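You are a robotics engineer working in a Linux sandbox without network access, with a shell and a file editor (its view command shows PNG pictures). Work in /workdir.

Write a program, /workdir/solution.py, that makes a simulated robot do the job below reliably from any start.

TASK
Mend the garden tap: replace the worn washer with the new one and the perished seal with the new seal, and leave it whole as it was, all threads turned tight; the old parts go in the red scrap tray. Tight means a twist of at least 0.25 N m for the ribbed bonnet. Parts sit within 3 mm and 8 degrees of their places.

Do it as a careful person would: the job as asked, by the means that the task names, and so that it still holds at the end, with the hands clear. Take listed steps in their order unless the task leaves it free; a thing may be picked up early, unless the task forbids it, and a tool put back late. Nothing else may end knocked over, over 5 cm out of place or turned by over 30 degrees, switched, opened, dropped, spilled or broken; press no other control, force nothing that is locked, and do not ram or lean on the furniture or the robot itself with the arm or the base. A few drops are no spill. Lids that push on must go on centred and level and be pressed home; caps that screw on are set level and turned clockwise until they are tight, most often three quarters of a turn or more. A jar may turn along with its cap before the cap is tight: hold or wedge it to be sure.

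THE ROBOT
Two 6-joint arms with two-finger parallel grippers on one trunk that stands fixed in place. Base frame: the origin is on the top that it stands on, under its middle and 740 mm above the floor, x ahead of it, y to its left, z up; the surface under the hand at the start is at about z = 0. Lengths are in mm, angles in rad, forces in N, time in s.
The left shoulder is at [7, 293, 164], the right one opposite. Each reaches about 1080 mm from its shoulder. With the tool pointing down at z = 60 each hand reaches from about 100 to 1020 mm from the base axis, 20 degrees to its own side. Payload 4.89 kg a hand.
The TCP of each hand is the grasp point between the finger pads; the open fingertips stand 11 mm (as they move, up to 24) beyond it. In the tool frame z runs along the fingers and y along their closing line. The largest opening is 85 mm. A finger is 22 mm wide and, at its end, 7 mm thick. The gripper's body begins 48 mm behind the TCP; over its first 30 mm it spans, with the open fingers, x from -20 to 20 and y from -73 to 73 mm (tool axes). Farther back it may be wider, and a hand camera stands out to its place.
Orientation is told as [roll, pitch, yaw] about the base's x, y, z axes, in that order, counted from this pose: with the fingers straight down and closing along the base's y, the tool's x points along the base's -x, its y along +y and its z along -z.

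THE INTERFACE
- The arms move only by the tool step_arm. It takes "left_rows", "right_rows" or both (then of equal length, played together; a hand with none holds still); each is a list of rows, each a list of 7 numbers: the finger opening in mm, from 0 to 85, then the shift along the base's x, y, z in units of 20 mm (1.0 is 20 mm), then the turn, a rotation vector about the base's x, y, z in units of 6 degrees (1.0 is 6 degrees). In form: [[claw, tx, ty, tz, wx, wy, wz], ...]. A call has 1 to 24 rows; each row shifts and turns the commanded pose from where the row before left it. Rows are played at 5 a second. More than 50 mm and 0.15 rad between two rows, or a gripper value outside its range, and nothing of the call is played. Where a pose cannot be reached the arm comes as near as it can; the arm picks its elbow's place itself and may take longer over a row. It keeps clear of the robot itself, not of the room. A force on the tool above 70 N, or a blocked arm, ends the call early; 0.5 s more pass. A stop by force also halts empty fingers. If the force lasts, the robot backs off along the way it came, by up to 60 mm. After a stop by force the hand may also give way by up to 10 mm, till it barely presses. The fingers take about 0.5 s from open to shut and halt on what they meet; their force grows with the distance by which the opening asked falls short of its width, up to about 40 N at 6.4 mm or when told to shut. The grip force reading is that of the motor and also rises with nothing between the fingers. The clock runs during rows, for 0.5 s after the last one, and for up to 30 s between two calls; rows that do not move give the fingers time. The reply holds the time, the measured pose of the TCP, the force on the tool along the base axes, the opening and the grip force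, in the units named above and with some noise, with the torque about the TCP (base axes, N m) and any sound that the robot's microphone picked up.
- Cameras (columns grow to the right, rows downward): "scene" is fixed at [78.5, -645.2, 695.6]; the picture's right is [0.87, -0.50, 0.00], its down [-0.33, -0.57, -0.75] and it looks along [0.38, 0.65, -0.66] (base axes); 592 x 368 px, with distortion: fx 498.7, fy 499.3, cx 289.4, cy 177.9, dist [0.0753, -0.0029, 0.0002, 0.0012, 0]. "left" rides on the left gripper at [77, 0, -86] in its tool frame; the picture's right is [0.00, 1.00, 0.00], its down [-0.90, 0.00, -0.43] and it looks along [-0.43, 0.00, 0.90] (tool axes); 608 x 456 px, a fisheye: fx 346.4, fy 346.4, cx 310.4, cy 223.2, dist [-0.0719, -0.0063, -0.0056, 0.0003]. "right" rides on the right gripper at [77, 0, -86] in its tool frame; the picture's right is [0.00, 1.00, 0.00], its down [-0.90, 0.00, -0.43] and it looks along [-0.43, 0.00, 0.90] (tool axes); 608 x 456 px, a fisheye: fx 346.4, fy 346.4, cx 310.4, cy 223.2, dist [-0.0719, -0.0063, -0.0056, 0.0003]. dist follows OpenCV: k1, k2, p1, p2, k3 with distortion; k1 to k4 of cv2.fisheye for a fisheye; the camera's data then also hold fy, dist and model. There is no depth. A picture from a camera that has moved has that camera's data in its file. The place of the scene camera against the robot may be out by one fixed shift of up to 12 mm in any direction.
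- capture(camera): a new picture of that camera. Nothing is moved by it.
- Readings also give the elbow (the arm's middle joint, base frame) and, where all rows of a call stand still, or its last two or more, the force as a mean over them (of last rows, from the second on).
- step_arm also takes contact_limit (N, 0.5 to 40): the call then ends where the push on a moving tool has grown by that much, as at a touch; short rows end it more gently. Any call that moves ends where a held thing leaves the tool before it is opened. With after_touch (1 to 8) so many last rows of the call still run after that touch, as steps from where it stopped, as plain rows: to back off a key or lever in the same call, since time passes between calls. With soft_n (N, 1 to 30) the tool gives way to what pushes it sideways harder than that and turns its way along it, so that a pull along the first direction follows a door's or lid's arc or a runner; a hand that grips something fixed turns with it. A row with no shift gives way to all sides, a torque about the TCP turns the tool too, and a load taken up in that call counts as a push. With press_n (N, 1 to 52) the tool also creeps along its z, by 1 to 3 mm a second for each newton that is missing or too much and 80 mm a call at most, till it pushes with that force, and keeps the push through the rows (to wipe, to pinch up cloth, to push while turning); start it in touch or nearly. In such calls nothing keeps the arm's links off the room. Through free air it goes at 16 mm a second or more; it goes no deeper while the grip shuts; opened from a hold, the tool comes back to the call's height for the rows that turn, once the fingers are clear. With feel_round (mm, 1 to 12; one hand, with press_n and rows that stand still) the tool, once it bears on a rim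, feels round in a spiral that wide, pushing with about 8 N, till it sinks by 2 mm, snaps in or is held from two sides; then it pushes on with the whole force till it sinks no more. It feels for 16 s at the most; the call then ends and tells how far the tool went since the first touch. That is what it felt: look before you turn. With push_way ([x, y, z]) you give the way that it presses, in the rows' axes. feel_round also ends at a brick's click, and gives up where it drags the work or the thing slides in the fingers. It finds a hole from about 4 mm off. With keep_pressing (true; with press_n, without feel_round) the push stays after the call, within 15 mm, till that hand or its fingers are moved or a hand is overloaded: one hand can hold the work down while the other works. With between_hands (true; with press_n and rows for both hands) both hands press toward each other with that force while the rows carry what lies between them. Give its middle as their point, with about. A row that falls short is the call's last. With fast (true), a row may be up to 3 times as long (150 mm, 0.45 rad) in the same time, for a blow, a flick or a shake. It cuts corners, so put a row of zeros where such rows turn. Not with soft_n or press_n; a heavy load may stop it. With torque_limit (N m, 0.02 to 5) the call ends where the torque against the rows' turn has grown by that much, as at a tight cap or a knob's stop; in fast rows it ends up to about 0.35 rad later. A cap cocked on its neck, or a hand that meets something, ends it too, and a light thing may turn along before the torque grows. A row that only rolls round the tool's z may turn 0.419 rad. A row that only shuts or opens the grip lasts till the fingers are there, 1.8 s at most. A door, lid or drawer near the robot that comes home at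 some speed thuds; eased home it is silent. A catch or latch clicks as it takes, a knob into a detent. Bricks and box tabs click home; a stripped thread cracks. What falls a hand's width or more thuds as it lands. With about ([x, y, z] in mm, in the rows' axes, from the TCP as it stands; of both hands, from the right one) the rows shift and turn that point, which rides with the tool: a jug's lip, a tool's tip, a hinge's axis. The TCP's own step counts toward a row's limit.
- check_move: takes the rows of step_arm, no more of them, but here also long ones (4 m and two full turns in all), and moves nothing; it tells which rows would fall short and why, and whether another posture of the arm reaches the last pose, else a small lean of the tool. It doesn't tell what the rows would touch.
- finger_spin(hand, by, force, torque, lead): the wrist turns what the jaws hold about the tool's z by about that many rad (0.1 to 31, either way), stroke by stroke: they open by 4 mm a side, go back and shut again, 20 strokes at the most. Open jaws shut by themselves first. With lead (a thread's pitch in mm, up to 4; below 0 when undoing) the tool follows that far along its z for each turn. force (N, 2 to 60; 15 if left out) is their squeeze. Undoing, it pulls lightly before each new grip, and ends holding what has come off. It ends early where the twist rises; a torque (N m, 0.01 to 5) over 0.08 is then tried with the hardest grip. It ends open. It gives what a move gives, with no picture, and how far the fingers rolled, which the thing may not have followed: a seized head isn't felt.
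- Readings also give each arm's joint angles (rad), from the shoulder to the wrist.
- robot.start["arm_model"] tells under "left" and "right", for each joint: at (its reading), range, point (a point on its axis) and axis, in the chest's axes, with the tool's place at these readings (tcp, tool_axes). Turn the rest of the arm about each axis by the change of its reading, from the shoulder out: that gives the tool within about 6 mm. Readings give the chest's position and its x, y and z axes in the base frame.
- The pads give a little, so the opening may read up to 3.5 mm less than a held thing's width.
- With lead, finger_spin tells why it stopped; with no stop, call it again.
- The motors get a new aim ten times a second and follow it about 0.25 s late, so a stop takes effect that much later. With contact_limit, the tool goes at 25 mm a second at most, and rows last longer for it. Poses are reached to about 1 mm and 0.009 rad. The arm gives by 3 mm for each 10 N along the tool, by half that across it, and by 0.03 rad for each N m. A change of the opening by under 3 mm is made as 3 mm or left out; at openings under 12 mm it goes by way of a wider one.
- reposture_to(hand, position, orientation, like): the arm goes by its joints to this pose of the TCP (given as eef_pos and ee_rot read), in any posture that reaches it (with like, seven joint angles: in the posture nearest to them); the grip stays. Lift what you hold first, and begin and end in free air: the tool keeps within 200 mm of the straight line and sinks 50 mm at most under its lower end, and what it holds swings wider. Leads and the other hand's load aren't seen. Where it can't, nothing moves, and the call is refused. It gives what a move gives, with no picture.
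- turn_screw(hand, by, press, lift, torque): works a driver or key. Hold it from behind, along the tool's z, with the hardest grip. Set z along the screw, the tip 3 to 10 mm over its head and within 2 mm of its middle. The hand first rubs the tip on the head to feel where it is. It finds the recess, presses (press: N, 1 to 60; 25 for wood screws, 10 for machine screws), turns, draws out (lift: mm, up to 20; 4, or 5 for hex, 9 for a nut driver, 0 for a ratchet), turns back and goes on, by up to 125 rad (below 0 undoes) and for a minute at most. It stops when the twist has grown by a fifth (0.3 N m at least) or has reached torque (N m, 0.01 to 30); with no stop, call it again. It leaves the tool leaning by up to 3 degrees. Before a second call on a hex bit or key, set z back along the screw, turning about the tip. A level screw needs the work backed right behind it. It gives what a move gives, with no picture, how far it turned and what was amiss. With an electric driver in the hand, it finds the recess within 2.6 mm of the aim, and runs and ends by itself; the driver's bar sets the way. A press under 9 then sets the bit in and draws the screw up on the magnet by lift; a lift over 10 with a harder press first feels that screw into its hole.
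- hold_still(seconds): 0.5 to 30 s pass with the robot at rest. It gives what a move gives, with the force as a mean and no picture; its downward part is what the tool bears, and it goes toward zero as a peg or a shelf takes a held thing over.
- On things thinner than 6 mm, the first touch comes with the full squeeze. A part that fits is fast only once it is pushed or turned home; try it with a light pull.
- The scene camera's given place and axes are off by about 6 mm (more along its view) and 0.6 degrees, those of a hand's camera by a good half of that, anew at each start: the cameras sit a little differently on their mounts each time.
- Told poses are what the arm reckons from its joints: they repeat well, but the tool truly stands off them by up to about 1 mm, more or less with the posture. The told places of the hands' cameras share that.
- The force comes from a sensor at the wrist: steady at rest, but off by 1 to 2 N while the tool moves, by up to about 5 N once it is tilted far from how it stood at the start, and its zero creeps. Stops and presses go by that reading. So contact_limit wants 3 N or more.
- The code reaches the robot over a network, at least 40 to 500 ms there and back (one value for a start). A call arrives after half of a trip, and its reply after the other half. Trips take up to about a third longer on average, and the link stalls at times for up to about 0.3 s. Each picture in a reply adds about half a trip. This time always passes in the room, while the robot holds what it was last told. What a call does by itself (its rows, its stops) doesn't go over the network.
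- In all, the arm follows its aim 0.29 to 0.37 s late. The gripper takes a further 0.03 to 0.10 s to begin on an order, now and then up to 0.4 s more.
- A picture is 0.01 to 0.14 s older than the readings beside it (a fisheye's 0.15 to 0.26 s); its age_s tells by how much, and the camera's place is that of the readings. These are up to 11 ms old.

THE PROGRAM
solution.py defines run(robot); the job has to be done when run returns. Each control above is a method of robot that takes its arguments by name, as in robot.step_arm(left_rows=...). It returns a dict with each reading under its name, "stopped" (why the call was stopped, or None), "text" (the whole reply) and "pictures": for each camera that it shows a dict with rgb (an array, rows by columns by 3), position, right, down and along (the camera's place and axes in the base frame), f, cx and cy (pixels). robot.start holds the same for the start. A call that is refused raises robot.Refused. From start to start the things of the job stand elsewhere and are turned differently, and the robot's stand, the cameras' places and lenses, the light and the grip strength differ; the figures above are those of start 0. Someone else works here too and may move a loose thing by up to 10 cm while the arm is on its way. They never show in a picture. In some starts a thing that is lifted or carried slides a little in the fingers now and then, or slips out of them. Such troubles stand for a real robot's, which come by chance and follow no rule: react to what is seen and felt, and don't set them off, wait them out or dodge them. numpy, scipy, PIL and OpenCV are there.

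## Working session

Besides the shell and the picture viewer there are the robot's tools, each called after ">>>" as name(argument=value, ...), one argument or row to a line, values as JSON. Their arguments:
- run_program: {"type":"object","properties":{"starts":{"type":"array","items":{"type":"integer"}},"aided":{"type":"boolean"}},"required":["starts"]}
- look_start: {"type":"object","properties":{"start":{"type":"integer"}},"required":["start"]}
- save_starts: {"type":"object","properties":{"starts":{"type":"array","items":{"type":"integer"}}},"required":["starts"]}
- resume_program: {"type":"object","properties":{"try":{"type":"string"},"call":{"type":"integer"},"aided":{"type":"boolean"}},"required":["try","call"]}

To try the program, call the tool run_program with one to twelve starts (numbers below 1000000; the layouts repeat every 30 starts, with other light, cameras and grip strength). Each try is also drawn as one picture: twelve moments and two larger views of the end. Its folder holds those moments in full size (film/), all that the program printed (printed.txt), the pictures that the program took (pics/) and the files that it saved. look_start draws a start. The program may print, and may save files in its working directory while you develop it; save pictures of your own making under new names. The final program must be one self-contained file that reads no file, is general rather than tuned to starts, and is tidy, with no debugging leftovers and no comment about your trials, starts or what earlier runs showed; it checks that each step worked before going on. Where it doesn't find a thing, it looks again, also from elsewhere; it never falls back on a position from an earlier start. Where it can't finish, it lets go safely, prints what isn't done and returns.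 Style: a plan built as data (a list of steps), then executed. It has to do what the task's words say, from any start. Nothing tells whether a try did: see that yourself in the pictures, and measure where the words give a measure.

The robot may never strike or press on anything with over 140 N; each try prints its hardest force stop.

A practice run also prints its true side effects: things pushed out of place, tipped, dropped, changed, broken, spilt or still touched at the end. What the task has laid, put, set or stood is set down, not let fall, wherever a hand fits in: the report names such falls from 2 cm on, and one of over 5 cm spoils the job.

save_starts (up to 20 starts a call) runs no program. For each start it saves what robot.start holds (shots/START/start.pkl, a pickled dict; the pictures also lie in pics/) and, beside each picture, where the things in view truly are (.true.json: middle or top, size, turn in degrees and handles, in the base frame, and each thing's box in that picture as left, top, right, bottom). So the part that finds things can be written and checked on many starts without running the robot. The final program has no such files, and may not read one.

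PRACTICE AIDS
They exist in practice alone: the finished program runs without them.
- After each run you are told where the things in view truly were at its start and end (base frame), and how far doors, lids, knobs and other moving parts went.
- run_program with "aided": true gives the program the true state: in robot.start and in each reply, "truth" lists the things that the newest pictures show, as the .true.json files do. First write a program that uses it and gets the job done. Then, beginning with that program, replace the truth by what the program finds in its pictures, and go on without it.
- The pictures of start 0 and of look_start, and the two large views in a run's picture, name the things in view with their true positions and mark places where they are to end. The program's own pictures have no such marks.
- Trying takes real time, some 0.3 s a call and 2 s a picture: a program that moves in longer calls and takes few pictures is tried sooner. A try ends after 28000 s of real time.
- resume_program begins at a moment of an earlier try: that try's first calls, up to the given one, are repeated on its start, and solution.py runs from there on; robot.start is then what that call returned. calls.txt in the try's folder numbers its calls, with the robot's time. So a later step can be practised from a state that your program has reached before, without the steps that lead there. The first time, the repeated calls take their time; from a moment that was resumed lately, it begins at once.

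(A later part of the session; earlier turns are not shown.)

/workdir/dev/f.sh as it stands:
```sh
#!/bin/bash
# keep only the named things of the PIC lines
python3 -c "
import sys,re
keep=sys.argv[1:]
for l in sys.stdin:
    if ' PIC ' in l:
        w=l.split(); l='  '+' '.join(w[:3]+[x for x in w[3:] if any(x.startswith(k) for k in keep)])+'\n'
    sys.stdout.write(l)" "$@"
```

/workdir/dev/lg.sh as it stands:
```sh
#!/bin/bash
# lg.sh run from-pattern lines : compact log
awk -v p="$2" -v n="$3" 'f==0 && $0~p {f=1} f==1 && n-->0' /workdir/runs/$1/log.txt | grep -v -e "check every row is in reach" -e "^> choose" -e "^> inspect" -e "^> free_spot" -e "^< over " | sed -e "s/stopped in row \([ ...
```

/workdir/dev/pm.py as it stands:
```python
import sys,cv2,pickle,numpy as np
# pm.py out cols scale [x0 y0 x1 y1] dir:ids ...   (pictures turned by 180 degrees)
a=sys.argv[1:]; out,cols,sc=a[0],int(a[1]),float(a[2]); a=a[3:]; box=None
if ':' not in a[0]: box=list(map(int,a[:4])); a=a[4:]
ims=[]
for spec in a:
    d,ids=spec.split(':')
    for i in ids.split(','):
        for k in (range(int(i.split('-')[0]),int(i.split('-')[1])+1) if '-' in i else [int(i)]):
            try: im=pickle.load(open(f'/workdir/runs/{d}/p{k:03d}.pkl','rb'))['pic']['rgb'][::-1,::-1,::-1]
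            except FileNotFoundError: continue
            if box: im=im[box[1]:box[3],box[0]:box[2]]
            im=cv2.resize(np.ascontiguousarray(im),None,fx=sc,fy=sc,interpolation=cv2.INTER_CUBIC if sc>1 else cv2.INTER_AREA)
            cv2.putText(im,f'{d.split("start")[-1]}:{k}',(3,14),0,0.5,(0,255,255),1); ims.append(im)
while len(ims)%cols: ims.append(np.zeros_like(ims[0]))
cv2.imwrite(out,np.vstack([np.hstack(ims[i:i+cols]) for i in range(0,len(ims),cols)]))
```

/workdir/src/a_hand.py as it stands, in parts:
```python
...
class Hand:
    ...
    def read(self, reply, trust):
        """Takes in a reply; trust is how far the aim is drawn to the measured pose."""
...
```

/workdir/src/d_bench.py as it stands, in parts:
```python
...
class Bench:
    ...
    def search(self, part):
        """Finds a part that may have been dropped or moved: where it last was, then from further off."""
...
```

>>> run_program(
  starts=[329,309,300,308,324,311,317,328,303,314,320,305],
  aided=true,
)

```text
start 329: the program ran to its end; ended at 683 s after 396 calls; force stops 0; side effects: none; picture: runs/066_start329/film.png
truly, at the start (base frame, mm): new washer middle [397.0, -203.0, 16.0], turned 33.0 degrees; new seal middle [238.0, -329.0, 21.0], turned -128.0 degrees; brass spindle middle [218.0, -150.0, 125.0], turned -90.0 degrees; ribbed bonnet middle [218.0, -150.0, 110.0], turned -90.0 degrees; blue handwheel middle [218.0, -150.0, 152.0], turned -90.0 degrees; perished seal middle [218.0, -150.0, 90.0], turned -90.0 degrees; tap scrap top [311.0, -141.0, 4.0], turned 85.0 degrees; steel parts dish middle [598.0, -670.0, 21.0], turned -90.0 degrees; garden tap leaflet middle [578.0, -84.0, 133.0], turned -82.0 degrees
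truly, at the end (base frame, mm): new washer middle [218.0, -150.0, 104.0], turned 122.0 degrees; new seal middle [218.0, -150.0, 90.0], turned 120.0 degrees; ribbed bonnet middle [218.0, -150.0, 110.0], turned -80.0 degrees; blue handwheel middle [218.0, -150.0, 152.0], turned -90.0 degrees; worn washer middle [313.0, -112.0, 20.0], turned -30.0 degrees; perished seal middle [309.0, -165.0, 6.0], turned 43.0 degrees; tap scrap top [310.0, -143.0, 4.0], turned 85.0 degrees; red scrap tray middle [310.0, -143.0, 11.0], turned 85.0 degrees; single bobbin block middle [236.0, -327.0, 11.0], turned -128.0 degrees; garden tap leaflet middle [578.0, -84.0, 133.0], turned -82.0 degrees
lay the new seal on its seat: the new seal does not lie flat on its seat
The tap is mended.

start 309: the program ran to its end; ended at 618 s after 331 calls; force stops 0; side effects: none; picture: runs/066_start309/film.png
truly, at the start (base frame, mm): new washer middle [235.0, -278.0, 16.0], turned -43.0 degrees; new seal middle [168.0, -187.0, 21.0], turned -60.0 degrees; ribbed bonnet middle [168.0, -50.0, 110.0], turned -90.0 degrees; blue handwheel middle [168.0, -50.0, 152.0], turned -90.0 degrees; perished seal middle [168.0, -50.0, 90.0], turned -90.0 degrees; tap scrap top [188.0, 200.0, 4.0], turned -90.0 degrees; steel parts dish middle [548.0, -570.0, 21.0], turned -90.0 degrees; garden tap leaflet middle [386.0, -188.0, 133.0], turned -93.0 degrees
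truly, at the end (base frame, mm): new washer middle [168.0, -50.0, 104.0], turned -58.0 degrees; new seal middle [168.0, -50.0, 90.0], turned -174.0 degrees; ribbed bonnet middle [168.0, -50.0, 110.0], turned -42.0 degrees; blue handwheel middle [167.0, -50.0, 152.0], turned -90.0 degrees; worn washer middle [189.0, 227.0, 20.0], turned -75.0 degrees; perished seal middle [188.0, 174.0, 6.0], turned 135.0 degrees; tap scrap top [188.0, 200.0, 4.0], turned -90.0 degrees; single bobbin block middle [168.0, -188.0, 11.0], turned -60.0 degrees; garden tap leaflet middle [386.0, -188.0, 133.0], turned -93.0 degrees; red scrap tray middle [188.0, 200.0, 11.0], turned -90.0 degrees
The tap is mended.

start 300: the program ran to its end; ended at 619 s after 333 calls; force stops 0; side effects: none; picture: runs/066_start300/film.png
truly, at the start (base frame, mm): new washer middle [427.0, -39.0, 16.0], turned 81.0 degrees; new seal middle [307.0, -209.0, 21.0], turned -127.0 degrees; ribbed bonnet middle [268.0, -50.0, 110.0], turned -90.0 degrees; blue handwheel middle [268.0, -50.0, 152.0], turned -90.0 degrees; perished seal middle [268.0, -50.0, 90.0], turned -90.0 degrees; tap scrap top [288.0, 200.0, 4.0], turned -90.0 degrees; garden tap leaflet middle [560.0, -97.0, 133.0], turned -92.0 degrees; lid middle [678.0, 430.0, 153.0], turned -90.0 degrees; single bobbin block middle [307.0, -209.0, 11.0], turned -127.0 degrees; penetrating oil can middle [678.0, 430.0, 81.0], turned -90.0 degrees; red scrap tray middle [288.0, 200.0, 11.0], turned -90.0 degrees
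truly, at the end (base frame, mm): new washer middle [267.0, -50.0, 104.0], turned 111.0 degrees; new seal middle [268.0, -50.0, 90.0], turned 1.0 degrees; ribbed bonnet middle [268.0, -50.0, 110.0], turned -57.0 degrees; blue handwheel middle [268.0, -50.0, 152.0], turned -89.0 degrees; worn washer middle [288.0, 230.0, 20.0], turned 0.0 degrees; perished seal middle [287.0, 175.0, 6.0], turned 120.0 degrees; tap scrap top [288.0, 200.0, 4.0], turned -90.0 degrees; single bobbin block middle [302.0, -203.0, 11.0], turned -127.0 degrees; garden tap leaflet middle [560.0, -97.0, 133.0], turned -92.0 degrees; red scrap tray middle [288.0, 200.0, 11.0], turned -90.0 degrees
The tap is mended.

start 308: the program ran to its end; ended at 601 s after 315 calls; force stops 0; side effects: none; picture: runs/066_start308/film.png
truly, at the start (base frame, mm): new washer middle [48.0, -92.0, 16.0], turned -116.0 degrees; new seal middle [286.0, -181.0, 21.0], turned -78.0 degrees; ribbed bonnet middle [268.0, 0.0, 110.0], turned -90.0 degrees; blue handwheel middle [268.0, 0.0, 152.0], turned -90.0 degrees; perished seal middle [268.0, 0.0, 90.0], turned -90.0 degrees; tap scrap top [288.0, 250.0, 4.0], turned -90.0 degrees; garden tap leaflet middle [534.0, -80.0, 133.0], turned -103.0 degrees; lid middle [678.0, 480.0, 153.0], turned -90.0 degrees
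truly, at the end (base frame, mm): new washer middle [268.0, 1.0, 104.0], turned 124.0 degrees; new seal middle [268.0, 0.0, 90.0], turned 136.0 degrees; ribbed bonnet middle [268.0, 0.0, 110.0], turned -60.0 degrees; blue handwheel middle [268.0, 1.0, 152.0], turned -90.0 degrees; worn washer middle [288.0, 278.0, 20.0], turned 0.0 degrees; perished seal middle [288.0, 226.0, 6.0], turned 104.0 degrees; tap scrap top [289.0, 248.0, 4.0], turned -90.0 degrees; single bobbin block middle [290.0, -178.0, 11.0], turned -78.0 degrees; garden tap leaflet middle [534.0, -80.0, 133.0], turned -103.0 degrees; red scrap tray middle [289.0, 248.0, 11.0], turned -90.0 degrees
The tap is mended.

start 324: the program ran to its end; ended at 568 s after 325 calls; force stops 0; side effects: none; picture: runs/066_start324/film.png
truly, at the start (base frame, mm): new washer middle [216.0, -247.0, 16.0], turned -41.0 degrees; new seal middle [285.0, -242.0, 21.0], turned -94.0 degrees; brass spindle middle [218.0, -100.0, 125.0], turned -90.0 degrees; ribbed bonnet middle [218.0, -100.0, 110.0], turned -90.0 degrees; blue handwheel middle [218.0, -100.0, 152.0], turned -90.0 degrees; perished seal middle [218.0, -100.0, 90.0], turned -90.0 degrees; tap scrap top [238.0, 150.0, 4.0], turned -90.0 degrees; garden tap leaflet middle [493.0, 18.0, 133.0], turned -98.0 degrees; steel parts dish middle [598.0, -620.0, 21.0], turned -90.0 degrees
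truly, at the end (base frame, mm): new washer middle [218.0, -100.0, 104.0], turned -100.0 degrees; new seal middle [218.0, -100.0, 90.0], turned 21.0 degrees; brass spindle middle [218.0, -100.0, 125.0], turned -89.0 degrees; ribbed bonnet middle [218.0, -100.0, 110.0], turned -55.0 degrees; blue handwheel middle [218.0, -100.0, 152.0], turned -90.0 degrees; worn washer middle [237.0, 182.0, 20.0], turned 0.0 degrees; perished seal middle [237.0, 124.0, 6.0], turned 61.0 degrees; tap scrap top [238.0, 150.0, 4.0], turned -90.0 degrees; single bobbin block middle [284.0, -242.0, 11.0], turned -94.0 degrees; garden tap leaflet middle [493.0, 18.0, 133.0], turned -98.0 degrees; red scrap tray middle [238.0, 150.0, 11.0], turned -90.0 degrees
The tap is mended.

start 311: the program ran to its end; ended at 632 s after 319 calls; force stops 0; side effects: none; picture: runs/066_start311/film.png
truly, at the start (base frame, mm): new washer middle [53.0, -80.0, 16.0], turned -63.0 degrees; new seal middle [381.0, -150.0, 21.0], turned -93.0 degrees; brass spindle middle [218.0, -50.0, 125.0], turned -90.0 degrees; ribbed bonnet middle [218.0, -50.0, 110.0], turned -90.0 degrees; blue handwheel middle [218.0, -50.0, 152.0], turned -90.0 degrees; perished seal middle [218.0, -50.0, 90.0], turned -90.0 degrees; tap scrap top [238.0, 200.0, 4.0], turned -90.0 degrees; garden tap leaflet middle [579.0, -71.0, 133.0], turned -96.0 degrees; lid middle [628.0, 430.0, 153.0], turned -90.0 degrees; single bobbin block middle [381.0, -150.0, 11.0], turned -93.0 degrees; penetrating oil can middle [628.0, 430.0, 81.0], turned -90.0 degrees; steel parts dish middle [598.0, -570.0, 21.0], turned -90.0 degrees
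truly, at the end (base frame, mm): new seal middle [218.0, -50.0, 90.0], turned -156.0 degrees; brass spindle middle [217.0, -50.0, 125.0], turned -87.0 degrees; ribbed bonnet middle [218.0, -50.0, 110.0], turned -67.0 degrees; blue handwheel middle [217.0, -50.0, 152.0], turned -90.0 degrees; worn washer middle [238.0, 231.0, 20.0], turned 0.0 degrees; perished seal middle [237.0, 175.0, 6.0], turned 60.0 degrees; tap scrap top [238.0, 200.0, 4.0], turned -90.0 degrees; single bobbin block middle [385.0, -151.0, 11.0], turned -92.0 degrees; red scrap tray middle [238.0, 200.0, 11.0], turned -90.0 degrees; garden tap leaflet middle [579.0, -71.0, 133.0], turned -96.0 degrees
The tap is mended.

start 317: the program ran to its end; ended at 547 s after 324 calls; force stops 0; side effects: none; picture: runs/066_start317/film.png
truly, at the start (base frame, mm): new washer middle [94.0, -210.0, 16.0], turned -29.0 degrees; new seal middle [220.0, -211.0, 21.0], turned -91.0 degrees; ribbed bonnet middle [218.0, -50.0, 110.0], turned -90.0 degrees; blue handwheel middle [218.0, -50.0, 152.0], turned -90.0 degrees; perished seal middle [218.0, -50.0, 90.0], turned -90.0 degrees; tap scrap top [238.0, 200.0, 4.0], turned -90.0 degrees; garden tap leaflet middle [502.0, -177.0, 133.0], turned -96.0 degrees
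truly, at the end (base frame, mm): new washer middle [219.0, -50.0, 104.0], turned -102.0 degrees; new seal middle [218.0, -50.0, 90.0], turned 14.0 degrees; ribbed bonnet middle [218.0, -50.0, 110.0], turned -57.0 degrees; blue handwheel middle [218.0, -49.0, 152.0], turned -90.0 degrees; worn washer middle [239.0, 230.0, 20.0], turned 0.0 degrees; perished seal middle [238.0, 175.0, 6.0], turned 105.0 degrees; tap scrap top [238.0, 200.0, 4.0], turned -90.0 degrees; single bobbin block middle [218.0, -210.0, 11.0], turned -91.0 degrees; garden tap leaflet middle [502.0, -177.0, 133.0], turned -96.0 degrees; red scrap tray middle [238.0, 200.0, 11.0], turned -90.0 degrees
The tap is mended.

start 328: the program ran to its end; ended at 578 s after 312 calls; force stops 0; side effects: none; picture: runs/066_start328/film.png
truly, at the start (base frame, mm): new washer middle [184.0, -303.0, 16.0], turned -76.0 degrees; new seal middle [442.0, -105.0, 21.0], turned -52.0 degrees; ribbed bonnet middle [268.0, -50.0, 110.0], turned -90.0 degrees; blue handwheel middle [268.0, -50.0, 152.0], turned -90.0 degrees; perished seal middle [268.0, -50.0, 90.0], turned -90.0 degrees; tap scrap top [288.0, 200.0, 4.0], turned -90.0 degrees; lid middle [678.0, 430.0, 153.0], turned -90.0 degrees; garden tap leaflet middle [619.0, -91.0, 133.0], turned -91.0 degrees; penetrating oil can middle [678.0, 430.0, 81.0], turned -90.0 degrees; red scrap tray middle [288.0, 200.0, 11.0], turned -90.0 degrees
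truly, at the end (base frame, mm): new washer middle [269.0, -49.0, 104.0], turned -117.0 degrees; new seal middle [268.0, -50.0, 90.0], turned 12.0 degrees; ribbed bonnet middle [268.0, -50.0, 110.0], turned -50.0 degrees; blue handwheel middle [268.0, -49.0, 152.0], turned -90.0 degrees; worn washer middle [288.0, 229.0, 20.0], turned 1.0 degrees; perished seal middle [289.0, 174.0, 6.0], turned 106.0 degrees; tap scrap top [288.0, 200.0, 4.0], turned -90.0 degrees; single bobbin block middle [442.0, -105.0, 11.0], turned -52.0 degrees; red scrap tray middle [288.0, 200.0, 11.0], turned -90.0 degrees; garden tap leaflet middle [619.0, -91.0, 133.0], turned -91.0 degrees
The tap is mended.

start 303: the program ran to its end; ended at 517 s after 306 calls; force stops 0; side effects: none; picture: runs/066_start303/film.png
truly, at the start (base frame, mm): new washer middle [141.0, -212.0, 16.0], turned 104.0 degrees; new seal middle [321.0, -153.0, 21.0], turned -57.0 degrees; ribbed bonnet middle [218.0, -100.0, 110.0], turned -90.0 degrees; blue handwheel middle [218.0, -100.0, 152.0], turned -90.0 degrees; perished seal middle [218.0, -100.0, 90.0], turned -90.0 degrees; tap scrap top [238.0, 150.0, 4.0], turned -90.0 degrees; garden tap leaflet middle [513.0, -85.0, 133.0], turned -94.0 degrees; steel parts dish middle [598.0, -620.0, 21.0], turned -90.0 degrees
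truly, at the end (base frame, mm): new washer middle [218.0, -100.0, 104.0], turned 29.0 degrees; new seal middle [218.0, -101.0, 90.0], turned -148.0 degrees; ribbed bonnet middle [218.0, -100.0, 110.0], turned -47.0 degrees; blue handwheel middle [218.0, -100.0, 152.0], turned -90.0 degrees; worn washer middle [237.0, 180.0, 20.0], turned 1.0 degrees; perished seal middle [239.0, 125.0, 6.0], turned 62.0 degrees; tap scrap top [237.0, 149.0, 4.0], turned -90.0 degrees; single bobbin block middle [325.0, -152.0, 11.0], turned -56.0 degrees; garden tap leaflet middle [513.0, -85.0, 133.0], turned -94.0 degrees; red scrap tray middle [237.0, 149.0, 11.0], turned -90.0 degrees
The tap is mended.

start 314: the program ran to its end; ended at 533 s after 322 calls; force stops 0; side effects: none; picture: runs/066_start314/film.png
truly, at the start (base frame, mm): new washer middle [472.0, -76.0, 16.0], turned 128.0 degrees; new seal middle [305.0, -138.0, 21.0], turned -90.0 degrees; brass spindle middle [268.0, 0.0, 125.0], turned -90.0 degrees; ribbed bonnet middle [268.0, 0.0, 110.0], turned -90.0 degrees; blue handwheel middle [268.0, 0.0, 152.0], turned -90.0 degrees; perished seal middle [268.0, 0.0, 90.0], turned -90.0 degrees; tap scrap top [288.0, 250.0, 4.0], turned -90.0 degrees; garden tap leaflet middle [611.0, -72.0, 133.0], turned -87.0 degrees; single bobbin block middle [305.0, -138.0, 11.0], turned -90.0 degrees
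truly, at the end (base frame, mm): new washer middle [267.0, 1.0, 104.0], turned 179.0 degrees; new seal middle [268.0, 1.0, 90.0], turned -156.0 degrees; brass spindle middle [268.0, 1.0, 125.0], turned -90.0 degrees; ribbed bonnet middle [268.0, 0.0, 110.0], turned -57.0 degrees; blue handwheel middle [268.0, 1.0, 152.0], turned -90.0 degrees; worn washer middle [288.0, 280.0, 20.0], turned 0.0 degrees; perished seal middle [289.0, 226.0, 6.0], turned 120.0 degrees; tap scrap top [288.0, 250.0, 4.0], turned -90.0 degrees; single bobbin block middle [310.0, -138.0, 11.0], turned -90.0 degrees; red scrap tray middle [288.0, 250.0, 11.0], turned -90.0 degrees; garden tap leaflet middle [611.0, -72.0, 133.0], turned -87.0 degrees
The tap is mended.

start 320: the program ran to its end; ended at 668 s after 408 calls; force stops 0; side effects: none; picture: runs/066_start320/film.png
truly, at the start (base frame, mm): new washer middle [369.0, -137.0, 16.0], turned 108.0 degrees; new seal middle [223.0, -263.0, 21.0], turned -81.0 degrees; ribbed bonnet middle [268.0, -50.0, 110.0], turned -90.0 degrees; blue handwheel middle [268.0, -50.0, 152.0], turned -90.0 degrees; perished seal middle [268.0, -50.0, 90.0], turned -90.0 degrees; tap scrap top [288.0, 200.0, 4.0], turned -90.0 degrees; garden tap leaflet middle [615.0, -89.0, 133.0], turned -84.0 degrees; lid middle [678.0, 430.0, 153.0], turned -90.0 degrees
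truly, at the end (base frame, mm): new washer middle [268.0, -50.0, 104.0], turned -161.0 degrees; new seal middle [269.0, -50.0, 90.0], turned 149.0 degrees; ribbed bonnet middle [268.0, -50.0, 110.0], turned -51.0 degrees; blue handwheel middle [267.0, -50.0, 152.0], turned -90.0 degrees; worn washer middle [287.0, 231.0, 20.0], turned -30.0 degrees; perished seal middle [289.0, 174.0, 6.0], turned 60.0 degrees; tap scrap top [288.0, 200.0, 4.0], turned -90.0 degrees; single bobbin block middle [223.0, -261.0, 11.0], turned -80.0 degrees; red scrap tray middle [288.0, 200.0, 11.0], turned -90.0 degrees; garden tap leaflet middle [615.0, -89.0, 133.0], turned -84.0 degrees
hang the new seal on the neck: the new seal is not on the neck
hang the new seal on the neck: the new seal is not to be seen
The tap is mended.

start 305: the program ran to its end; ended at 878 s after 562 calls; force stops 0; side effects: none; picture: runs/066_start305/film.png
truly, at the start (base frame, mm): new washer middle [347.0, -120.0, 16.0], turned 162.0 degrees; new seal middle [209.0, -248.0, 21.0], turned -114.0 degrees; brass spindle middle [268.0, -100.0, 125.0], turned -90.0 degrees; ribbed bonnet middle [268.0, -100.0, 110.0], turned -90.0 degrees; blue handwheel middle [268.0, -100.0, 152.0], turned -90.0 degrees; perished seal middle [268.0, -100.0, 90.0], turned -90.0 degrees; tap scrap top [288.0, 150.0, 4.0], turned -90.0 degrees; garden tap leaflet middle [566.0, -129.0, 133.0], turned -107.0 degrees; steel parts dish middle [648.0, -620.0, 21.0], turned -90.0 degrees; lid middle [678.0, 380.0, 153.0], turned -90.0 degrees
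truly, at the end (base frame, mm): new washer middle [267.0, -100.0, 104.0], turned 131.0 degrees; new seal middle [268.0, -100.0, 90.0], turned 137.0 degrees; ribbed bonnet middle [268.0, -100.0, 110.0], turned -139.0 degrees; blue handwheel middle [268.0, -100.0, 152.0], turned -100.0 degrees; worn washer middle [288.0, 178.0, 20.0], turned -45.0 degrees; perished seal middle [288.0, 123.0, 6.0], turned 120.0 degrees; tap scrap top [288.0, 150.0, 4.0], turned -90.0 degrees; single bobbin block middle [209.0, -248.0, 11.0], turned -114.0 degrees; garden tap leaflet middle [566.0, -129.0, 133.0], turned -107.0 degrees; red scrap tray middle [288.0, 150.0, 11.0], turned -90.0 degrees
lift out the spindle: the spindle slipped out of the fingers
put the spindle back: the spindle slipped out of the fingers
screw the bonnet on tight: the bonnet slipped out of the fingers
The tap is mended.
```

```bash
cd /workdir; dev/lg.sh 066_start329 '^> seat_new_seal' 130 170 | dev/f.sh newseal | grep -v -e '^> choose' | cut -c1-165
```

```text
> seat_new_seal [] 
> on_neck ['new seal'] 
  #224 step1 t370 [217.7,-148.9,168.9] [~,0.0] F [0.9,-0.6,-0.2] Tz -0.02 w 23.5  
  #225 step2 t371 [217.2,-149.5,164.6] [~,0.0] F [0.9,-0.8,0.4] Tz 0.0 w 46.4  
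  #226 PIC 31 newseal[218,-149,98]/25
  #227 step8 t374 [216.9,-149.2,165.4] [~,-1.571] F [0.5,-0.7,0.5] Tz -0.02 w 46.4  
  #228 PIC 32 newseal[218,-149,98]/25
< on_neck True
   AT new seal tap [ 217.57 -147.21  102.55] tilt 26 way 117 [sc 1.00 al 0.74 seen 0.97 ov 0.73]
> level_seal ['new seal'] 
  #230 step8 t381 [207.0,-126.0,151.9] [0.0,-0.454,-1.099] F [1.9,-1.2,0.8] Tz -0.07 w 46.4  
  #231 step5 t383 [214.3,-141.5,116.5] [0.0,-0.454,-1.099] F [2.0,-1.3,0.5] Tz -0.08 w 46.4  
  #232 step2 t384 [214.3,-141.4,116.7] [0.0,-0.454,-1.099] F [1.5,-1.6,0.5] Tz -0.05 w 46.4  
  #233 step3 t385 [213.1,-140.8,118.1] [-0.003,-0.454,-1.1] F [-3.6,-2.0,4.4] Tz -0.13 w 34.8  
  #234 step8 t387 [214.5,-144.7,120.6] [-0.003,-0.239,-1.093] F [-0.5,-1.2,0.2] Tz -0.02 w 34.0  ['stopped in row 4 (right hand): the held thing left the tool; the c
  #235 step6 t388 [214.4,-144.7,120.5] [-0.002,-0.24,-1.093] F [-0.1,-1.0,0.7] Tz 0.0 w 33.5 {cl: 5.0} ['TOUCH 3l']
  #236 step2 t390 [214.4,-144.7,120.5] [-0.002,-0.24,-1.093] F [1.0,-0.7,0.3] Tz -0.04 w 43.5  
  #237 step3 t391 [214.4,-144.7,160.3] [-0.002,-0.24,-1.093] F [0.9,-0.7,-0.2] Tz -0.03 w 43.5  
> on_neck ['new seal'] 
  #238 step1 t392 [214.4,-144.8,169.0] [-0.002,-0.24,-1.093] F [1.2,-0.4,0.4] Tz -0.04 w 43.5  
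  #239 step6 t394 [217.9,-149.4,165.1] [~,-1.57] F [0.7,-1.5,0.3] Tz 0.01 w 46.7  
  #240 PIC 33 newseal[218,-149,98]/25
  #241 step8 t396 [217.9,-149.3,164.5] [~,0.0] F [1.1,-0.4,0.3] Tz 0.0 w 46.7  
  #242 PIC 34 newseal[218,-149,98]/25
< on_neck True
   AT new seal tap [ 217.5  -147.35  102.3 ] tilt 25 way 112 [sc 1.00 al 0.74 seen 0.98 ov 0.73]
> level_seal ['new seal'] 
  #244 step13 t403 [209.1,-125.7,152.4] [0.001,-0.44,-1.184] F [1.1,-1.3,0.3] Tz -0.03 w 46.7  
  #245 step5 t405 [215.0,-141.1,116.8] [0.001,-0.44,-1.184] F [0.2,-1.2,0.1] Tz 0.0 w 46.7  
  #246 step3 t407 [214.5,-140.9,117.7] [0.004,-0.435,-1.18] F [-0.6,-2.2,5.6] Tz 0.02 w 35.1  
  #247 step8 t409 [217.5,-149.1,121.9] [~,-1.175] F [-1.1,-1.1,2.6] Tz 0.01 w 35.1  
  #248 step6 t410 [217.5,-149.0,121.9] [~,-1.175] F [0.6,-0.8,0.6] Tz 0.02 w 35.1 {cl: 5.0} ['TOUCH 3l']
  #249 step2 t411 [217.5,-149.0,121.9] [~,-1.175] F [0.4,-0.8,-0.4] Tz 0.02 w 44.3  
  #250 step3 t413 [217.6,-149.0,162.3] [~,-1.175] F [0.1,-0.2,-0.6] Tz -0.02 w 44.3  
> on_neck ['new seal'] 
  #251 step1 t414 [217.4,-149.0,168.6] [~,-1.175] F [0.2,-0.9,-0.7] Tz -0.01 w 44.3  
  #252 step4 t415 [217.2,-149.1,165.0] [~,-1.578] F [-0.1,-1.1,0.4] Tz 0.01 w 44.3  
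  #253 PIC 35 newseal[218,-148,99]/25
  #254 step8 t418 [217.7,-149.9,165.2] [~,-0.002] F [0.5,-0.4,0.5] Tz 0.0 w 44.3  
  #255 PIC 36 newseal[218,-148,99]/25
< on_neck True
   AT new seal tap [ 217.57 -147.41  102.32] tilt 24 way 109 [sc 1.00 al 0.74 seen 0.98 ov 0.73]
> level_seal ['new seal'] 
  #257 step13 t425 [210.5,-125.5,152.5] [0.005,-0.428,-1.244] F [1.6,-1.1,0.3] Tz -0.06 w 44.3  
  #258 step5 t426 [215.4,-141.2,116.5] [-0.004,-0.429,-1.241] F [0.7,-1.9,0.6] Tz 0.02 w 44.3  
  #259 step3 t428 [215.4,-141.3,116.5] [-0.004,-0.429,-1.241] F [0.9,-1.8,0.2] Tz 0.02 w 33.5  
  #260 step8 t430 [217.3,-149.2,121.8] [~,-1.241] F [-0.3,-0.4,-0.2] Tz 0.0 w 33.5  
  #261 step6 t432 [217.7,-148.9,114.6] [~,-1.241] F [0.9,-0.3,0.4] Tz 0.0 w 33.5 {cl: 5.0} ['TOUCH 6l']
  #262 step2 t434 [217.2,-149.7,114.8] [~,-1.241] F [-0.1,-0.4,0.3] Tz -0.02 w 44.3  
  #263 step3 t435 [217.3,-149.2,154.3] [~,-1.241] F [0.7,-0.8,0.0] Tz -0.01 w 44.3  
> on_neck ['new seal'] 
  #264 step1 t436 [217.6,-149.4,168.7] [~,-1.241] F [-0.5,-0.6,0.1] Tz -0.02 w 44.3  
  #265 step3 t437 [217.7,-149.2,165.5] [~,-1.571] F [0.3,-0.9,0.2] Tz -0.01 w 44.3  
  #266 PIC 37 newseal[219,-149,98]/28
  #267 step8 t440 [217.3,-149.3,165.2] [~,-0.005] F [0.2,-0.5,0.3] Tz 0.0 w 44.3  
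  #268 PIC 38 newseal[219,-149,98]/28
< on_neck True
   AT new seal tap [ 218.83 -148.8   100.87] tilt 27 way 9 [sc 0.98 al 0.76 seen 0.79 ov 0.68]
> level_seal ['new seal'] 
  #270 step7 t444 [243.2,-145.3,149.8] [0.003,0.459,0.159] F [0.1,-1.5,0.4] Tz -0.06 w 44.3  
  #271 step5 t446 [225.4,-147.7,115.2] [-0.001,0.464,0.155] F [-0.1,-1.1,1.8] Tz -0.05 w 44.3  
  #272 step2 t447 [225.5,-147.7,115.3] [-0.001,0.464,0.155] F [0.2,-1.2,1.7] Tz -0.05 w 44.3  
  #273 step3 t449 [225.7,-147.9,115.5] [-0.005,0.467,0.155] F [-1.9,-3.8,2.2] Tz -0.04 w 37.5  
  #274 step8 t451 [217.2,-149.2,120.2] [~,0.155] F [0.6,-0.2,0.1] Tz -0.01 w 37.5  
  #275 step6 t452 [217.4,-149.4,119.7] [~,0.155] F [0.2,-0.6,0.0] Tz -0.01 w 37.5 {cl: 5.0} ['TOUCH 3l']
  #276 step2 t454 [217.4,-149.4,119.7] [~,0.155] F [0.1,-0.8,0.0] Tz -0.01 w 43.5  
  #277 step3 t455 [217.4,-149.5,159.2] [~,0.155] F [0.2,-1.2,-0.3] Tz -0.02 w 43.5  
> on_neck ['new seal'] 
  #278 step1 t456 [217.2,-149.4,169.3] [~,0.155] F [0.8,-0.3,-0.1] Tz -0.01 w 43.5  
  #279 step3 t457 [217.4,-149.3,165.1] [~,0.002] F [0.0,-0.6,0.1] Tz -0.01 w 46.7  
  #280 PIC 39 newseal[218,-151,90]
  #281 step8 t459 [217.4,-149.3,164.8] [~,-1.569] F [0.0,-0.4,0.5] Tz 0.0 w 46.7  
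  #282 PIC 40 newseal[218,-151,90]
< on_neck True
   AT new seal tap [ 217.55 -150.02   90.85] tilt 5 way -105 [sc 0.99 al 0.81 seen 0.64 ov 0.68]
> press_seal [-0.27] 
  #283 step7 t466 [217.6,-149.0,129.9] [~,-0.269] F [-0.3,-1.0,0.2] Tz -0.01 w 30.8  
  #284 step2 t467 [217.5,-149.1,129.9] [~,-0.269] F [0.2,-1.4,0.3] Tz -0.01 w 30.8  
  #285 step15 t471 [218.2,-149.4,115.1] [~,-0.269] F [0.2,-0.8,1.2] Tz 0.01 w 30.8 {cl: 8.0} ['TOUCH 15']
< press_seal 115.1
> on_neck ['new seal'] 
  #286 step2 t472 [217.8,-149.9,168.6] [~,-0.27] F [0.7,-1.5,-0.3] Tz -0.02 w 30.8  
  #287 step3 t473 [217.5,-149.7,165.2] [~,-0.002] F [0.1,-1.0,0.5] Tz 0.01 w 45.6  
  #288 PIC 41 newseal[218,-150,90]
  #289 step8 t476 [217.5,-149.8,164.9] [~,-1.571] F [0.8,-0.5,0.5] Tz 0.0 w 45.6  
  #290 PIC 42 newseal[218,-150,90]
< on_neck True
   AT new seal tap [ 217.9  -149.8    90.83] tilt 5 way -93 [sc 0.98 al 0.81 seen 0.65 ov 0.68]
> press_seal [-0.05] 
  #291 step7 t483 [217.2,-150.0,130.4] [~,-0.056] F [0.6,-0.4,0.3] Tz 0.0 w 30.8  
  #292 step2 t484 [217.1,-148.7,130.4] [~,-0.058] F [0.4,-0.5,0.3] Tz -0.01 w 30.8  
  #293 step2 t485 [217.8,-149.3,130.2] [~,-0.058] F [0.1,-0.5,-0.2] Tz -0.01 w 30.8  
  #294 step15 t489 [217.8,-149.2,115.1] [~,-0.058] F [-0.1,-1.1,1.3] Tz -0.01 w 30.8 {cl: 8.0} ['TOUCH 15']
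< press_seal 115.1
> on_neck ['new seal'] 
  #295 step2 t490 [217.5,-149.4,168.5] [~,-0.058] F [0.4,-0.9,-0.1] Tz 0.0 w 30.8  
  #296 step2 t491 [217.4,-149.7,165.6] [~,0.009] F [0.6,-1.2,0.5] Tz -0.01 w 45.6  
  #297 PIC 43 newseal[218,-150,90]
  #298 step8 t494 [217.4,-149.7,165.3] [~,-1.569] F [-0.5,-1.4,0.3] Tz -0.01 w 45.6  
  #299 PIC 44 newseal[218,-150,90]
< on_neck True
   AT new seal tap [ 217.74 -149.76   90.65] tilt 6 way -83 [sc 0.98 al 0.81 seen 0.65 ov 0.69]
> press_seal [0.13] 
  #300 step8 t501 [217.9,-149.8,130.0] [~,0.127] F [-0.1,-1.3,0.2] Tz 0.01 w 30.8  
  #301 step2 t502 [217.8,-149.9,130.0] [~,0.127] F [-0.1,-1.4,0.3] Tz 0.0 w 30.8  
  #302 step2 t503 [216.9,-148.8,129.9] [~,0.127] F [-0.1,-1.1,0.1] Tz 0.0 w 30.8  
  #303 step15 t506 [216.8,-149.1,115.1] [~,0.127] F [0.8,-2.1,1.3] Tz 0.01 w 30.8 {cl: 8.0} ['TOUCH 15']
< press_seal 115.1
> on_neck ['new seal'] 
  #304 step2 t508 [216.5,-149.0,168.7] [~,0.127] F [0.6,-0.8,0.1] Tz -0.04 w 30.8  
  #305 step2 t509 [218.2,-149.3,165.2] [~,0.002] F [0.3,-1.3,0.8] Tz -0.01 w 45.6  
  #306 PIC 45 newseal[218,-150,90]
  #307 step8 t511 [217.4,-149.4,164.7] [~,-1.569] F [0.7,-0.9,0.7] Tz 0.01 w 45.6  
  #308 PIC 46 newseal[218,-150,90]
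< on_neck True
   AT new seal tap [ 217.62 -149.62   91.07] tilt 7 way -99 [sc 0.99 al 0.80 seen 0.65 ov 0.69]
> press_seal [-0.16] 
  #309 step7 t518 [217.4,-149.5,130.4] [~,-0.163] F [0.1,-1.0,1.4] Tz -0.03 w 30.8  
  #310 step15 t522 [217.5,-149.2,115.2] [~,-0.164] F [1.0,-1.2,2.0] Tz -0.01 w 30.8 {cl: 8.0} ['TOUCH 15']
< press_seal 115.2
<! seat_new_seal Trouble('the new seal does not lie flat on its seat') 
> recover [] 
  #311 step2 t523 [216.9,-149.6,168.4] [~,-0.164] F [-0.2,-1.3,-0.1] Tz -0.01 w 30.8  
> seat_new_seal [] 
> on_neck ['new seal'] 
  #312 step1 t524 [217.4,-149.3,168.6] [~,-0.164] F [-0.2,-1.0,0.2] Tz -0.02 w 30.8  
```

```bash
cd /workdir; dev/lg.sh 066_start320 '^> hang_new_seal' 260 170 | dev/f.sh newseal | grep -v -e '^> choose' -e ' step' | cut -c1-165
```

```text
> hang_new_seal [] 
> take_new_seal [] 
> find_new_seal [] 
> locate ['new seal'] 
> search ['new seal'] 
> study ['new seal',[222.44,-262.1,22.59]] 
  #186 PIC 23 newseal[219,-265,22]/9
  #189 PIC 24 newseal[219,-265,22]/9
  #192 PIC 25 newseal[219,-265,22]/9
> recognise [['View','View','View'],'new seal',[222.44,-262.1,22.59],0.0] 
< recognise ('FIT',[218.67,-264.87,23.86],[-0.08,-0.11,0.99],8.16,1.0,1.0,1.0)
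< study ['View','View','View']
   AT new seal bench [ 218.67 -264.87   23.86] tilt 8 way -127 [sc 1.00 al 1.00 seen 1.00 ov 0.75]
< search ['View','View','View']
< locate ['View','View','View']
< find_new_seal -2.86
> take_by_wall ['new seal',-2.86] 
< choose [227.32,-250.81,47.91,-0.51,-0.08,0.08]
> grasp ['new seal'] 
< grasp True
< take_by_wall True
> gauge_held_seal [] 
  #200 PIC 26 newseal[268,-52,128]/23
   HELD (array([266.84,-51.55,129.79]),array([ 0.01,-0.37, 0.93])) [sc 1.00 al 1.00 seen 0.80 ov 0.87]
> release ['tap'] {'opening': 13.0}
> on_neck ['new seal'] 
  #211 PIC 27 newseal[267,-83,145]/11
  #213 PIC 28 newseal[233,-49,145]/10
< on_neck False
   AT new seal lost [266.91 -49.71  98.  ] tilt 0 way 0 [sc 0.00 al 1.00 seen 0.65 ov 0.00]
<! hang_new_seal Trouble('the new seal is not on the neck') 
> recover [] 
> hang_new_seal [] 
> on_neck ['new seal'] 
  #215 PIC 29 newseal[234,-49,145]/11
  #217 PIC 30 newseal[267,-83,145]/11
< on_neck False
   AT new seal lost [266.91 -49.71  98.  ] tilt 0 way 0 [sc 0.00 al 1.00 seen 0.65 ov 0.00]
> take_new_seal [] 
> find_new_seal [] 
> locate ['new seal'] 
> search ['new seal'] 
> study ['new seal',[266.91,-49.71,98.0]] 
  #220 PIC 31 newseal[228,-73,142]/11
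  #223 PIC 32 newseal[307,-72,141]/11
  #226 PIC 33 newseal[267,-4,141]/11
> recognise [['View','View','View'],'new seal',[266.91,-49.71,98.0],0.0] 
< study []
   AT new seal lost [266.91 -49.71  98.  ] tilt 0 way 0 [sc 0.00 al 1.00 seen 0.78 ov 0.00]
  #230 PIC 34 newseal[268,-103,321]/11
  #233 PIC 35 newseal[330,-244,321]/11
  #236 PIC 36 newseal[190,-223,321]/11
  #239 PIC 37 newseal[201,77,320]/11
  #242 PIC 38 newseal[331,57,321]/11
  #245 PIC 39 newseal[307,-6,321]/11
  #248 PIC 40 newseal[320,-383,321]/11
  #251 PIC 41 newseal[206,-159,321]/11
  #254 PIC 42 newseal[334,63,322]/11
  #257 PIC 43 newseal[451,-93,321]/11
<! search Trouble('the new seal is not to be seen') 
<! locate Trouble('the new seal is not to be seen') 
<! find_new_seal Trouble('the new seal is not to be seen') 
<! take_new_seal Trouble('the new seal is not to be seen') 
<! hang_new_seal Trouble('the new seal is not to be seen') 
> recover [] 
> hang_new_seal [] 
> on_neck ['new seal'] 
  #259 PIC 44
  #261 PIC 45
< on_neck False
   AT new seal lost [266.91 -49.71  98.  ] tilt 0 way 0 [sc 0.00 al 1.00 seen 0.65 ov 0.00]
> take_new_seal [] 
> find_new_seal [] 
> locate ['new seal'] 
> search ['new seal'] 
> study ['new seal',[266.91,-49.71,98.0]] 
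  #264 PIC 46
  #267 PIC 47
  #270 PIC 48
> recognise [['View','View','View'],'new seal',[266.91,-49.71,98.0],0.0] 
< study []
   AT new seal lost [266.91 -49.71  98.  ] tilt 0 way 0 [sc 0.00 al 1.00 seen 0.78 ov 0.00]
  #273 PIC 49
> study ['new seal',[362.58,77.56,0.0]] 
  #276 PIC 50
  #279 PIC 51
  #282 PIC 52
> recognise [['View','View','View'],'new seal',[362.58,77.56,0.0],0.0] 
< recognise ('FIT',[367.57,80.21,4.17],[~,1.0],0.26,1.0,1.0,1.0)
< study ['View','View','View']
   AT new seal bench [367.57  80.21   4.17] tilt 0 way 29 [sc 1.00 al 1.00 seen 1.00 ov 0.79]
< search ['View','View','View']
< locate ['View','View','View']
> take_by_wall ['new seal',0.0] 
< choose [357.67,70.31,28.35,-0.79,0.0,0.0]
> grasp ['new seal'] 
< grasp True
< take_by_wall True
> gauge_held_seal [] 
  #293 PIC 53 newseal[267,-48,128]/160
   HELD (array([265.81,-47.27,129.65]),array([-0.01, 0.32, 0.95])) [sc 0.99 al 1.00 seen 0.74 ov 0.91]
> release ['tap'] {'opening': 13.0}
> on_neck ['new seal'] 
  #302 PIC 54 newseal[269,-50,98]/154
  #304 PIC 55 newseal[269,-50,98]/154
< on_neck True
   AT new seal tap [268.16 -49.99  98.69] tilt 29 way -10 [sc 0.99 al 1.00 seen 0.73 ov 0.77]
STATE after hang_new_seal call 304
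> drop_in ['new washer'] 
> fetch ['new washer'] 
> pick_up ['new washer'] {'just_seen': False}
< choose [368.23,-136.65,44.5,-1.57,0.0,0.0]
> sight ['new washer'] 
  #307 PIC 56 newseal[269,-50,98]/154
< sight True
   AT new washer bench [ 368.33 -136.86   16.5 ] tilt 0 way 0 [sc 1.00 al 1.00 seen 1.00 ov 0.89]
> grasp ['new washer'] 
< grasp True
< pick_up True
> offer [0.0,88.0,2.5] 
> release ['tap'] 
STATE after drop_in call 317
> seat_new_seal [] 
> on_neck ['new seal'] 
  #320 PIC 57 newseal[269,-50,98]/154
  #322 PIC 58 newseal[269,-50,98]/154
< on_neck True
   AT new seal tap [267.9  -49.83  99.29] tilt 29 way -10 [sc 0.98 al 1.00 seen 0.72 ov 0.78]
> level_seal ['new seal'] 
> on_neck ['new seal'] 
  #333 PIC 59
  #335 PIC 60
< on_neck True
   AT new seal tap [268.11 -50.13  90.66] tilt 0 way 86 [sc 0.98 al 1.00 seen 0.66 ov 0.83]
> drop_in ['new washer'] 
STATE after drop_in call 335
STATE after seat_new_seal call 335
> drop_in ['spindle'] 
> fetch ['spindle'] 
> pick_up ['spindle'] {'just_seen': False}
```

```bash
cd /workdir; dev/lg.sh 066_start320 '^> take_by_wall' 1 >/dev/null; awk '/> hang_new_seal/{f=1} f' runs/066_start320/log.txt | awk '/> take_by_wall/{f=1} f' | head -32 | dev/f.sh newseal | cut -c1-150; python dev/pm.py v/a.png 3 0.7 066_start320:26-28 066_start329:31,32,39; grep -c "is not on the neck" runs/0[56]*/printed.txt | grep -v ':0'
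```

```text
> take_by_wall ['new seal', -2.86] 
> choose  
  #193 check every row is in reach
< choose [227.32, -250.81, 47.91, -0.51, -0.08, 0.08]
  #194 step16 t316 [227.4, -250.7, 68.4] [-0.103, 0.03, -0.506] F [-0.4, 0.4, 0.6] Tz 0.0 w 18.4  
  #195 step17 t319 [228.2, -250.2, 44.6] [-0.103, 0.028, -0.508] F [-0.2, 0.3, 1.4] Tz 0.02 w 18.4 {'contact_limit': 3.0} ['stopped in row 14 (right h
  #196 step1 t320 [228.1, -250.2, 44.6] [-0.103, 0.028, -0.506] F [-0.1, 0.3, 1.4] Tz 0.0 w 18.4  
> grasp ['new seal'] 
  #197 step2 t321 [228.2, -250.1, 45.0] [-0.105, 0.028, -0.506] F [-0.4, 0.0, 2.7] Tz 0.0 w 8.4  
< grasp True
  #198 step5 t323 [227.8, -250.2, 69.9] [-0.103, 0.028, -0.506] F [-0.5, 0.5, -0.1] Tz -0.01 w 8.4  
< take_by_wall True
> gauge_held_seal [] 
  #199 step9 t326 [268.1, -40.0, 154.0] [0.107, 0.046, 0.017] F [0.3, 0.3, 0.7] Tz 0.01 w 8.4  
  #200 PIC 26 newseal[268,-52,128]/23
   HELD (array([266.84, -51.55, 129.79]), array([ 0.01, -0.37,  0.93])) [sc 1.00 al 1.00 seen 0.80 ov 0.87]
  #201 step24 t331 [265.7, -58.8, 159.9] [0.073, 0.039, -3.129] F [0.2, 0.4, 0.4] Tz -0.01 w 7.6  
  #202 step2 t332 [265.6, -59.8, 135.7] [0.078, 0.028, -3.13] F [0.0, 0.5, 0.3] Tz 0.0 w 7.6  
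  #203 step2 t334 [265.8, -58.6, 135.7] [0.078, 0.028, -3.13] F [0.0, 0.3, 0.4] Tz 0.0 w 7.6  
  #204 step2 t335 [266.5, -60.0, 135.7] [0.078, 0.028, -3.13] F [0.3, 0.3, 0.6] Tz -0.01 w 7.6  
  #205 step12 t337 [266.7, -59.2, 126.6] [0.078, 0.028, -3.13] F [0.1, 0.7, 0.4] Tz 0.0 w 7.6 {'contact_limit': 3.0} ['stopped in row 10 (right hand):
  #206 step2 t338 [266.5, -60.2, 127.0] [0.078, 0.028, -3.13] F [0.0, 0.8, 1.0] Tz -0.01 w 7.6  
> release ['tap'] {'opening': 13.0}
  #207 step2 t340 [266.5, -60.2, 127.0] [0.082, 0.037, -3.129] F [0.1, 0.4, 0.5] Tz 0.0 w 13.2  
  #208 step2 t341 [266.2, -60.6, 146.9] [0.08, 0.037, -3.129] F [-0.1, 0.5, 0.1] Tz -0.03 w 13.2  
> on_neck ['new seal'] 
  #209 step1 t342 [265.9, -60.6, 155.8] [0.082, 0.037, -3.13] F [0.2, 0.3, -0.1] Tz -0.03 w 13.2  
  #210 step24 t348 [266.3, -49.2, 165.4] [-0.002, 0.0, 0.002] F [-0.2, 0.3, 0.7] Tz 0.0 w 46.4  
  #211 PIC 27 newseal[267,-83,145]/11
  #212 step6 t350 [266.3, -49.1, 165.2] [-0.005, 0.0, -1.564] F [-0.4, 0.1, 0.2] Tz 0.0 w 46.4  
  #213 PIC 28 newseal[233,-49,145]/10
< on_neck False
runs/060_start215/printed.txt:1
runs/060_start224/printed.txt:1
runs/062_start241/printed.txt:1
runs/066_start320/printed.txt:1
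```

View /workdir/v/a.png

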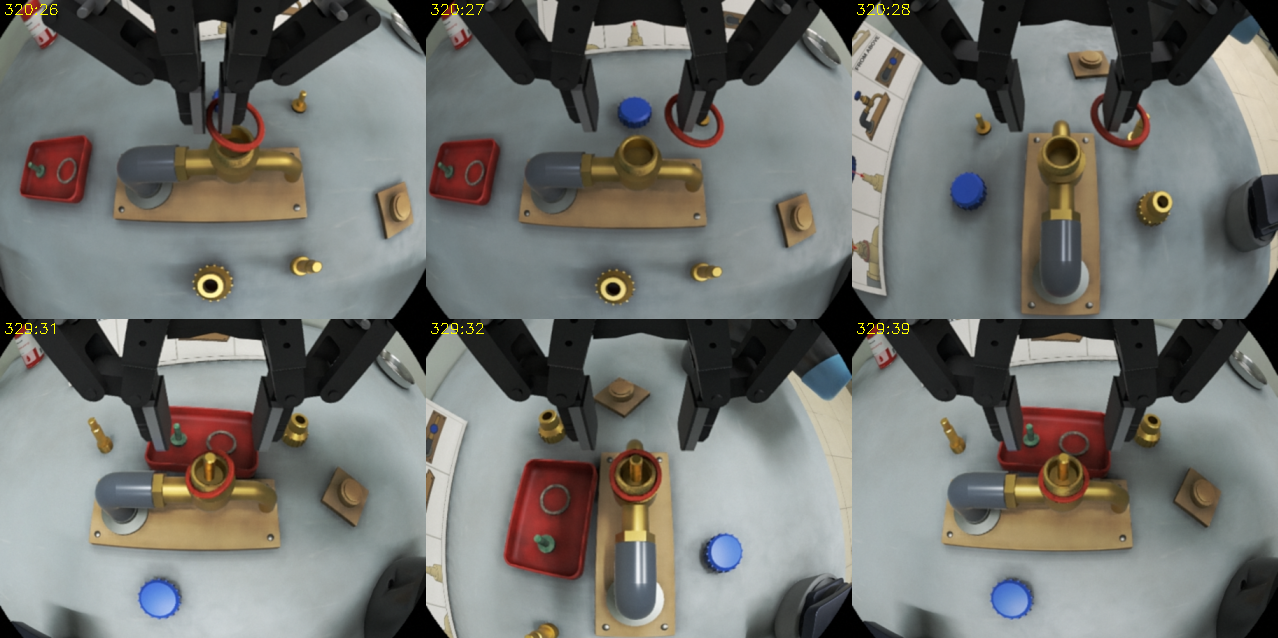

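```bash
cd /workdir; for d in 060_start215 060_start224 062_start241; do echo $d; awk '/> hang_new_seal/{f=1} f' runs/$d/log.txt | grep -B14 -m1 'the new seal is not on the neck' | dev/f.sh newseal | grep -e PIC -e release -e DROP| cut -c1-120; done
python - <<'EOF'
import re,glob
W=[]
for f in sorted(glob.glob('/workdir/runs/06*/log.txt')):
    L=open(f).read().split('\n')
    for i,l in enumerate(L):
        if l.startswith("> grasp ['new seal']"):
            m=re.search(r' w ([\d.]+)',L[i+1]); 
            z=[re.search(r'\[([-\d.]+), ([-\d.]+), ([-\d.]+)\]',L[i+1]).group(3)]
            W.append((float(m.group(1)),f.split('/')[-2][4:],z[0]))
print(sorted(W))
EOF
```

```text
060_start215
> release ['tap'] {'opening': 13.0}
  #264 PIC 37 newseal[267,-133,142]/18
  #266 PIC 38 newseal[235,-100,141]/18
060_start224
> release ['tap'] {'opening': 13.0}
  #632 PIC 105 newseal[197,0,2]
  #634 PIC 106 newseal[197,0,2]
062_start241
> release ['tap'] {'opening': 13.0}
  #432 PIC 70 newseal[214,-90,7]/18
  #434 PIC 71 newseal[214,-90,7]/18
[(0.0, 'start224', '45.2'), (0.0, 'start224', '49.6'), (0.0, 'start224', '50.8'), (0.0, 'start224', '51.3'), (0.0, 'start224', '51.6'), (0.0, 'start224', '53.7'), (0.0, 'start224', '53.9'), (0.0, 'start269', '47.6'), (0.0, 'start269', '48.4'), (0.0, 'start269', '49.5'), (3.1, 'start247', '43.3'), (3.5, 'start241', '34.4'), (4.1, 'start227', '35.6'), (4.9, 'start224', '46.7'), (7.5, 'start227', '34.4'), (7.6, 'start320', '24.4'), (8.0, 'start215', '46.4'), (8.0, 'start215', '46.5'), (8.0, 'start241', '23.9'), (8.0, 'start258', '23.7'), (8.1, 'start256', '45.9'), (8.3, 'start241', '45.5'), (8.3, 'start281', '45.8'), (8.3, 'start291', '45.7'), (8.3, 'start300', '45.5'), (8.3, 'start314', '46.1'), (8.4, 'start213', '46.4'), (8.4, 'start221', '45.7'),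 (8.4, 'start221', '46.0'), (8.4, 'start224', '24.4'), (8.4, 'start224', '46.0'), (8.4, 'start244', '46.1'), (8.4, 'start250', '45.4'), (8.4, 'start253', '45.7'), (8.4, 'start256', '24.7'), (8.4, 'start258', '45.3'), (8.4, 'start273', '46.0'), (8.4, 'start278', '45.8'), (8.4, 'start279', '45.7'), (8.4, 'start284', '45.7'), (8.4, 'start303', '45.7'), (8.4, 'start305', '45.0'), (8.4, 'start311', '45.8'), (8.4, 'start317', '45.9'), (8.4, 'start320', '45.0'), (8.4, 'start328', '46.1'), (8.5, 'start227', '45.9'), (8.5, 'start242', '24.3'), (8.5, 'start242', '45.6'), (8.5, 'start298', '24.3'), (8.5, 'start298', '46.0'), (8.5, 'start299', '44.2'), (8.5, 'start308', '46.1'), (8.5, 'start309', '46.0'), (8.5, 'start324', '45.1'), (8.8, 'start247', '45.9'), (8.8, 'start269', '24.5'), (8.9, 'start329', '44.2')]
```

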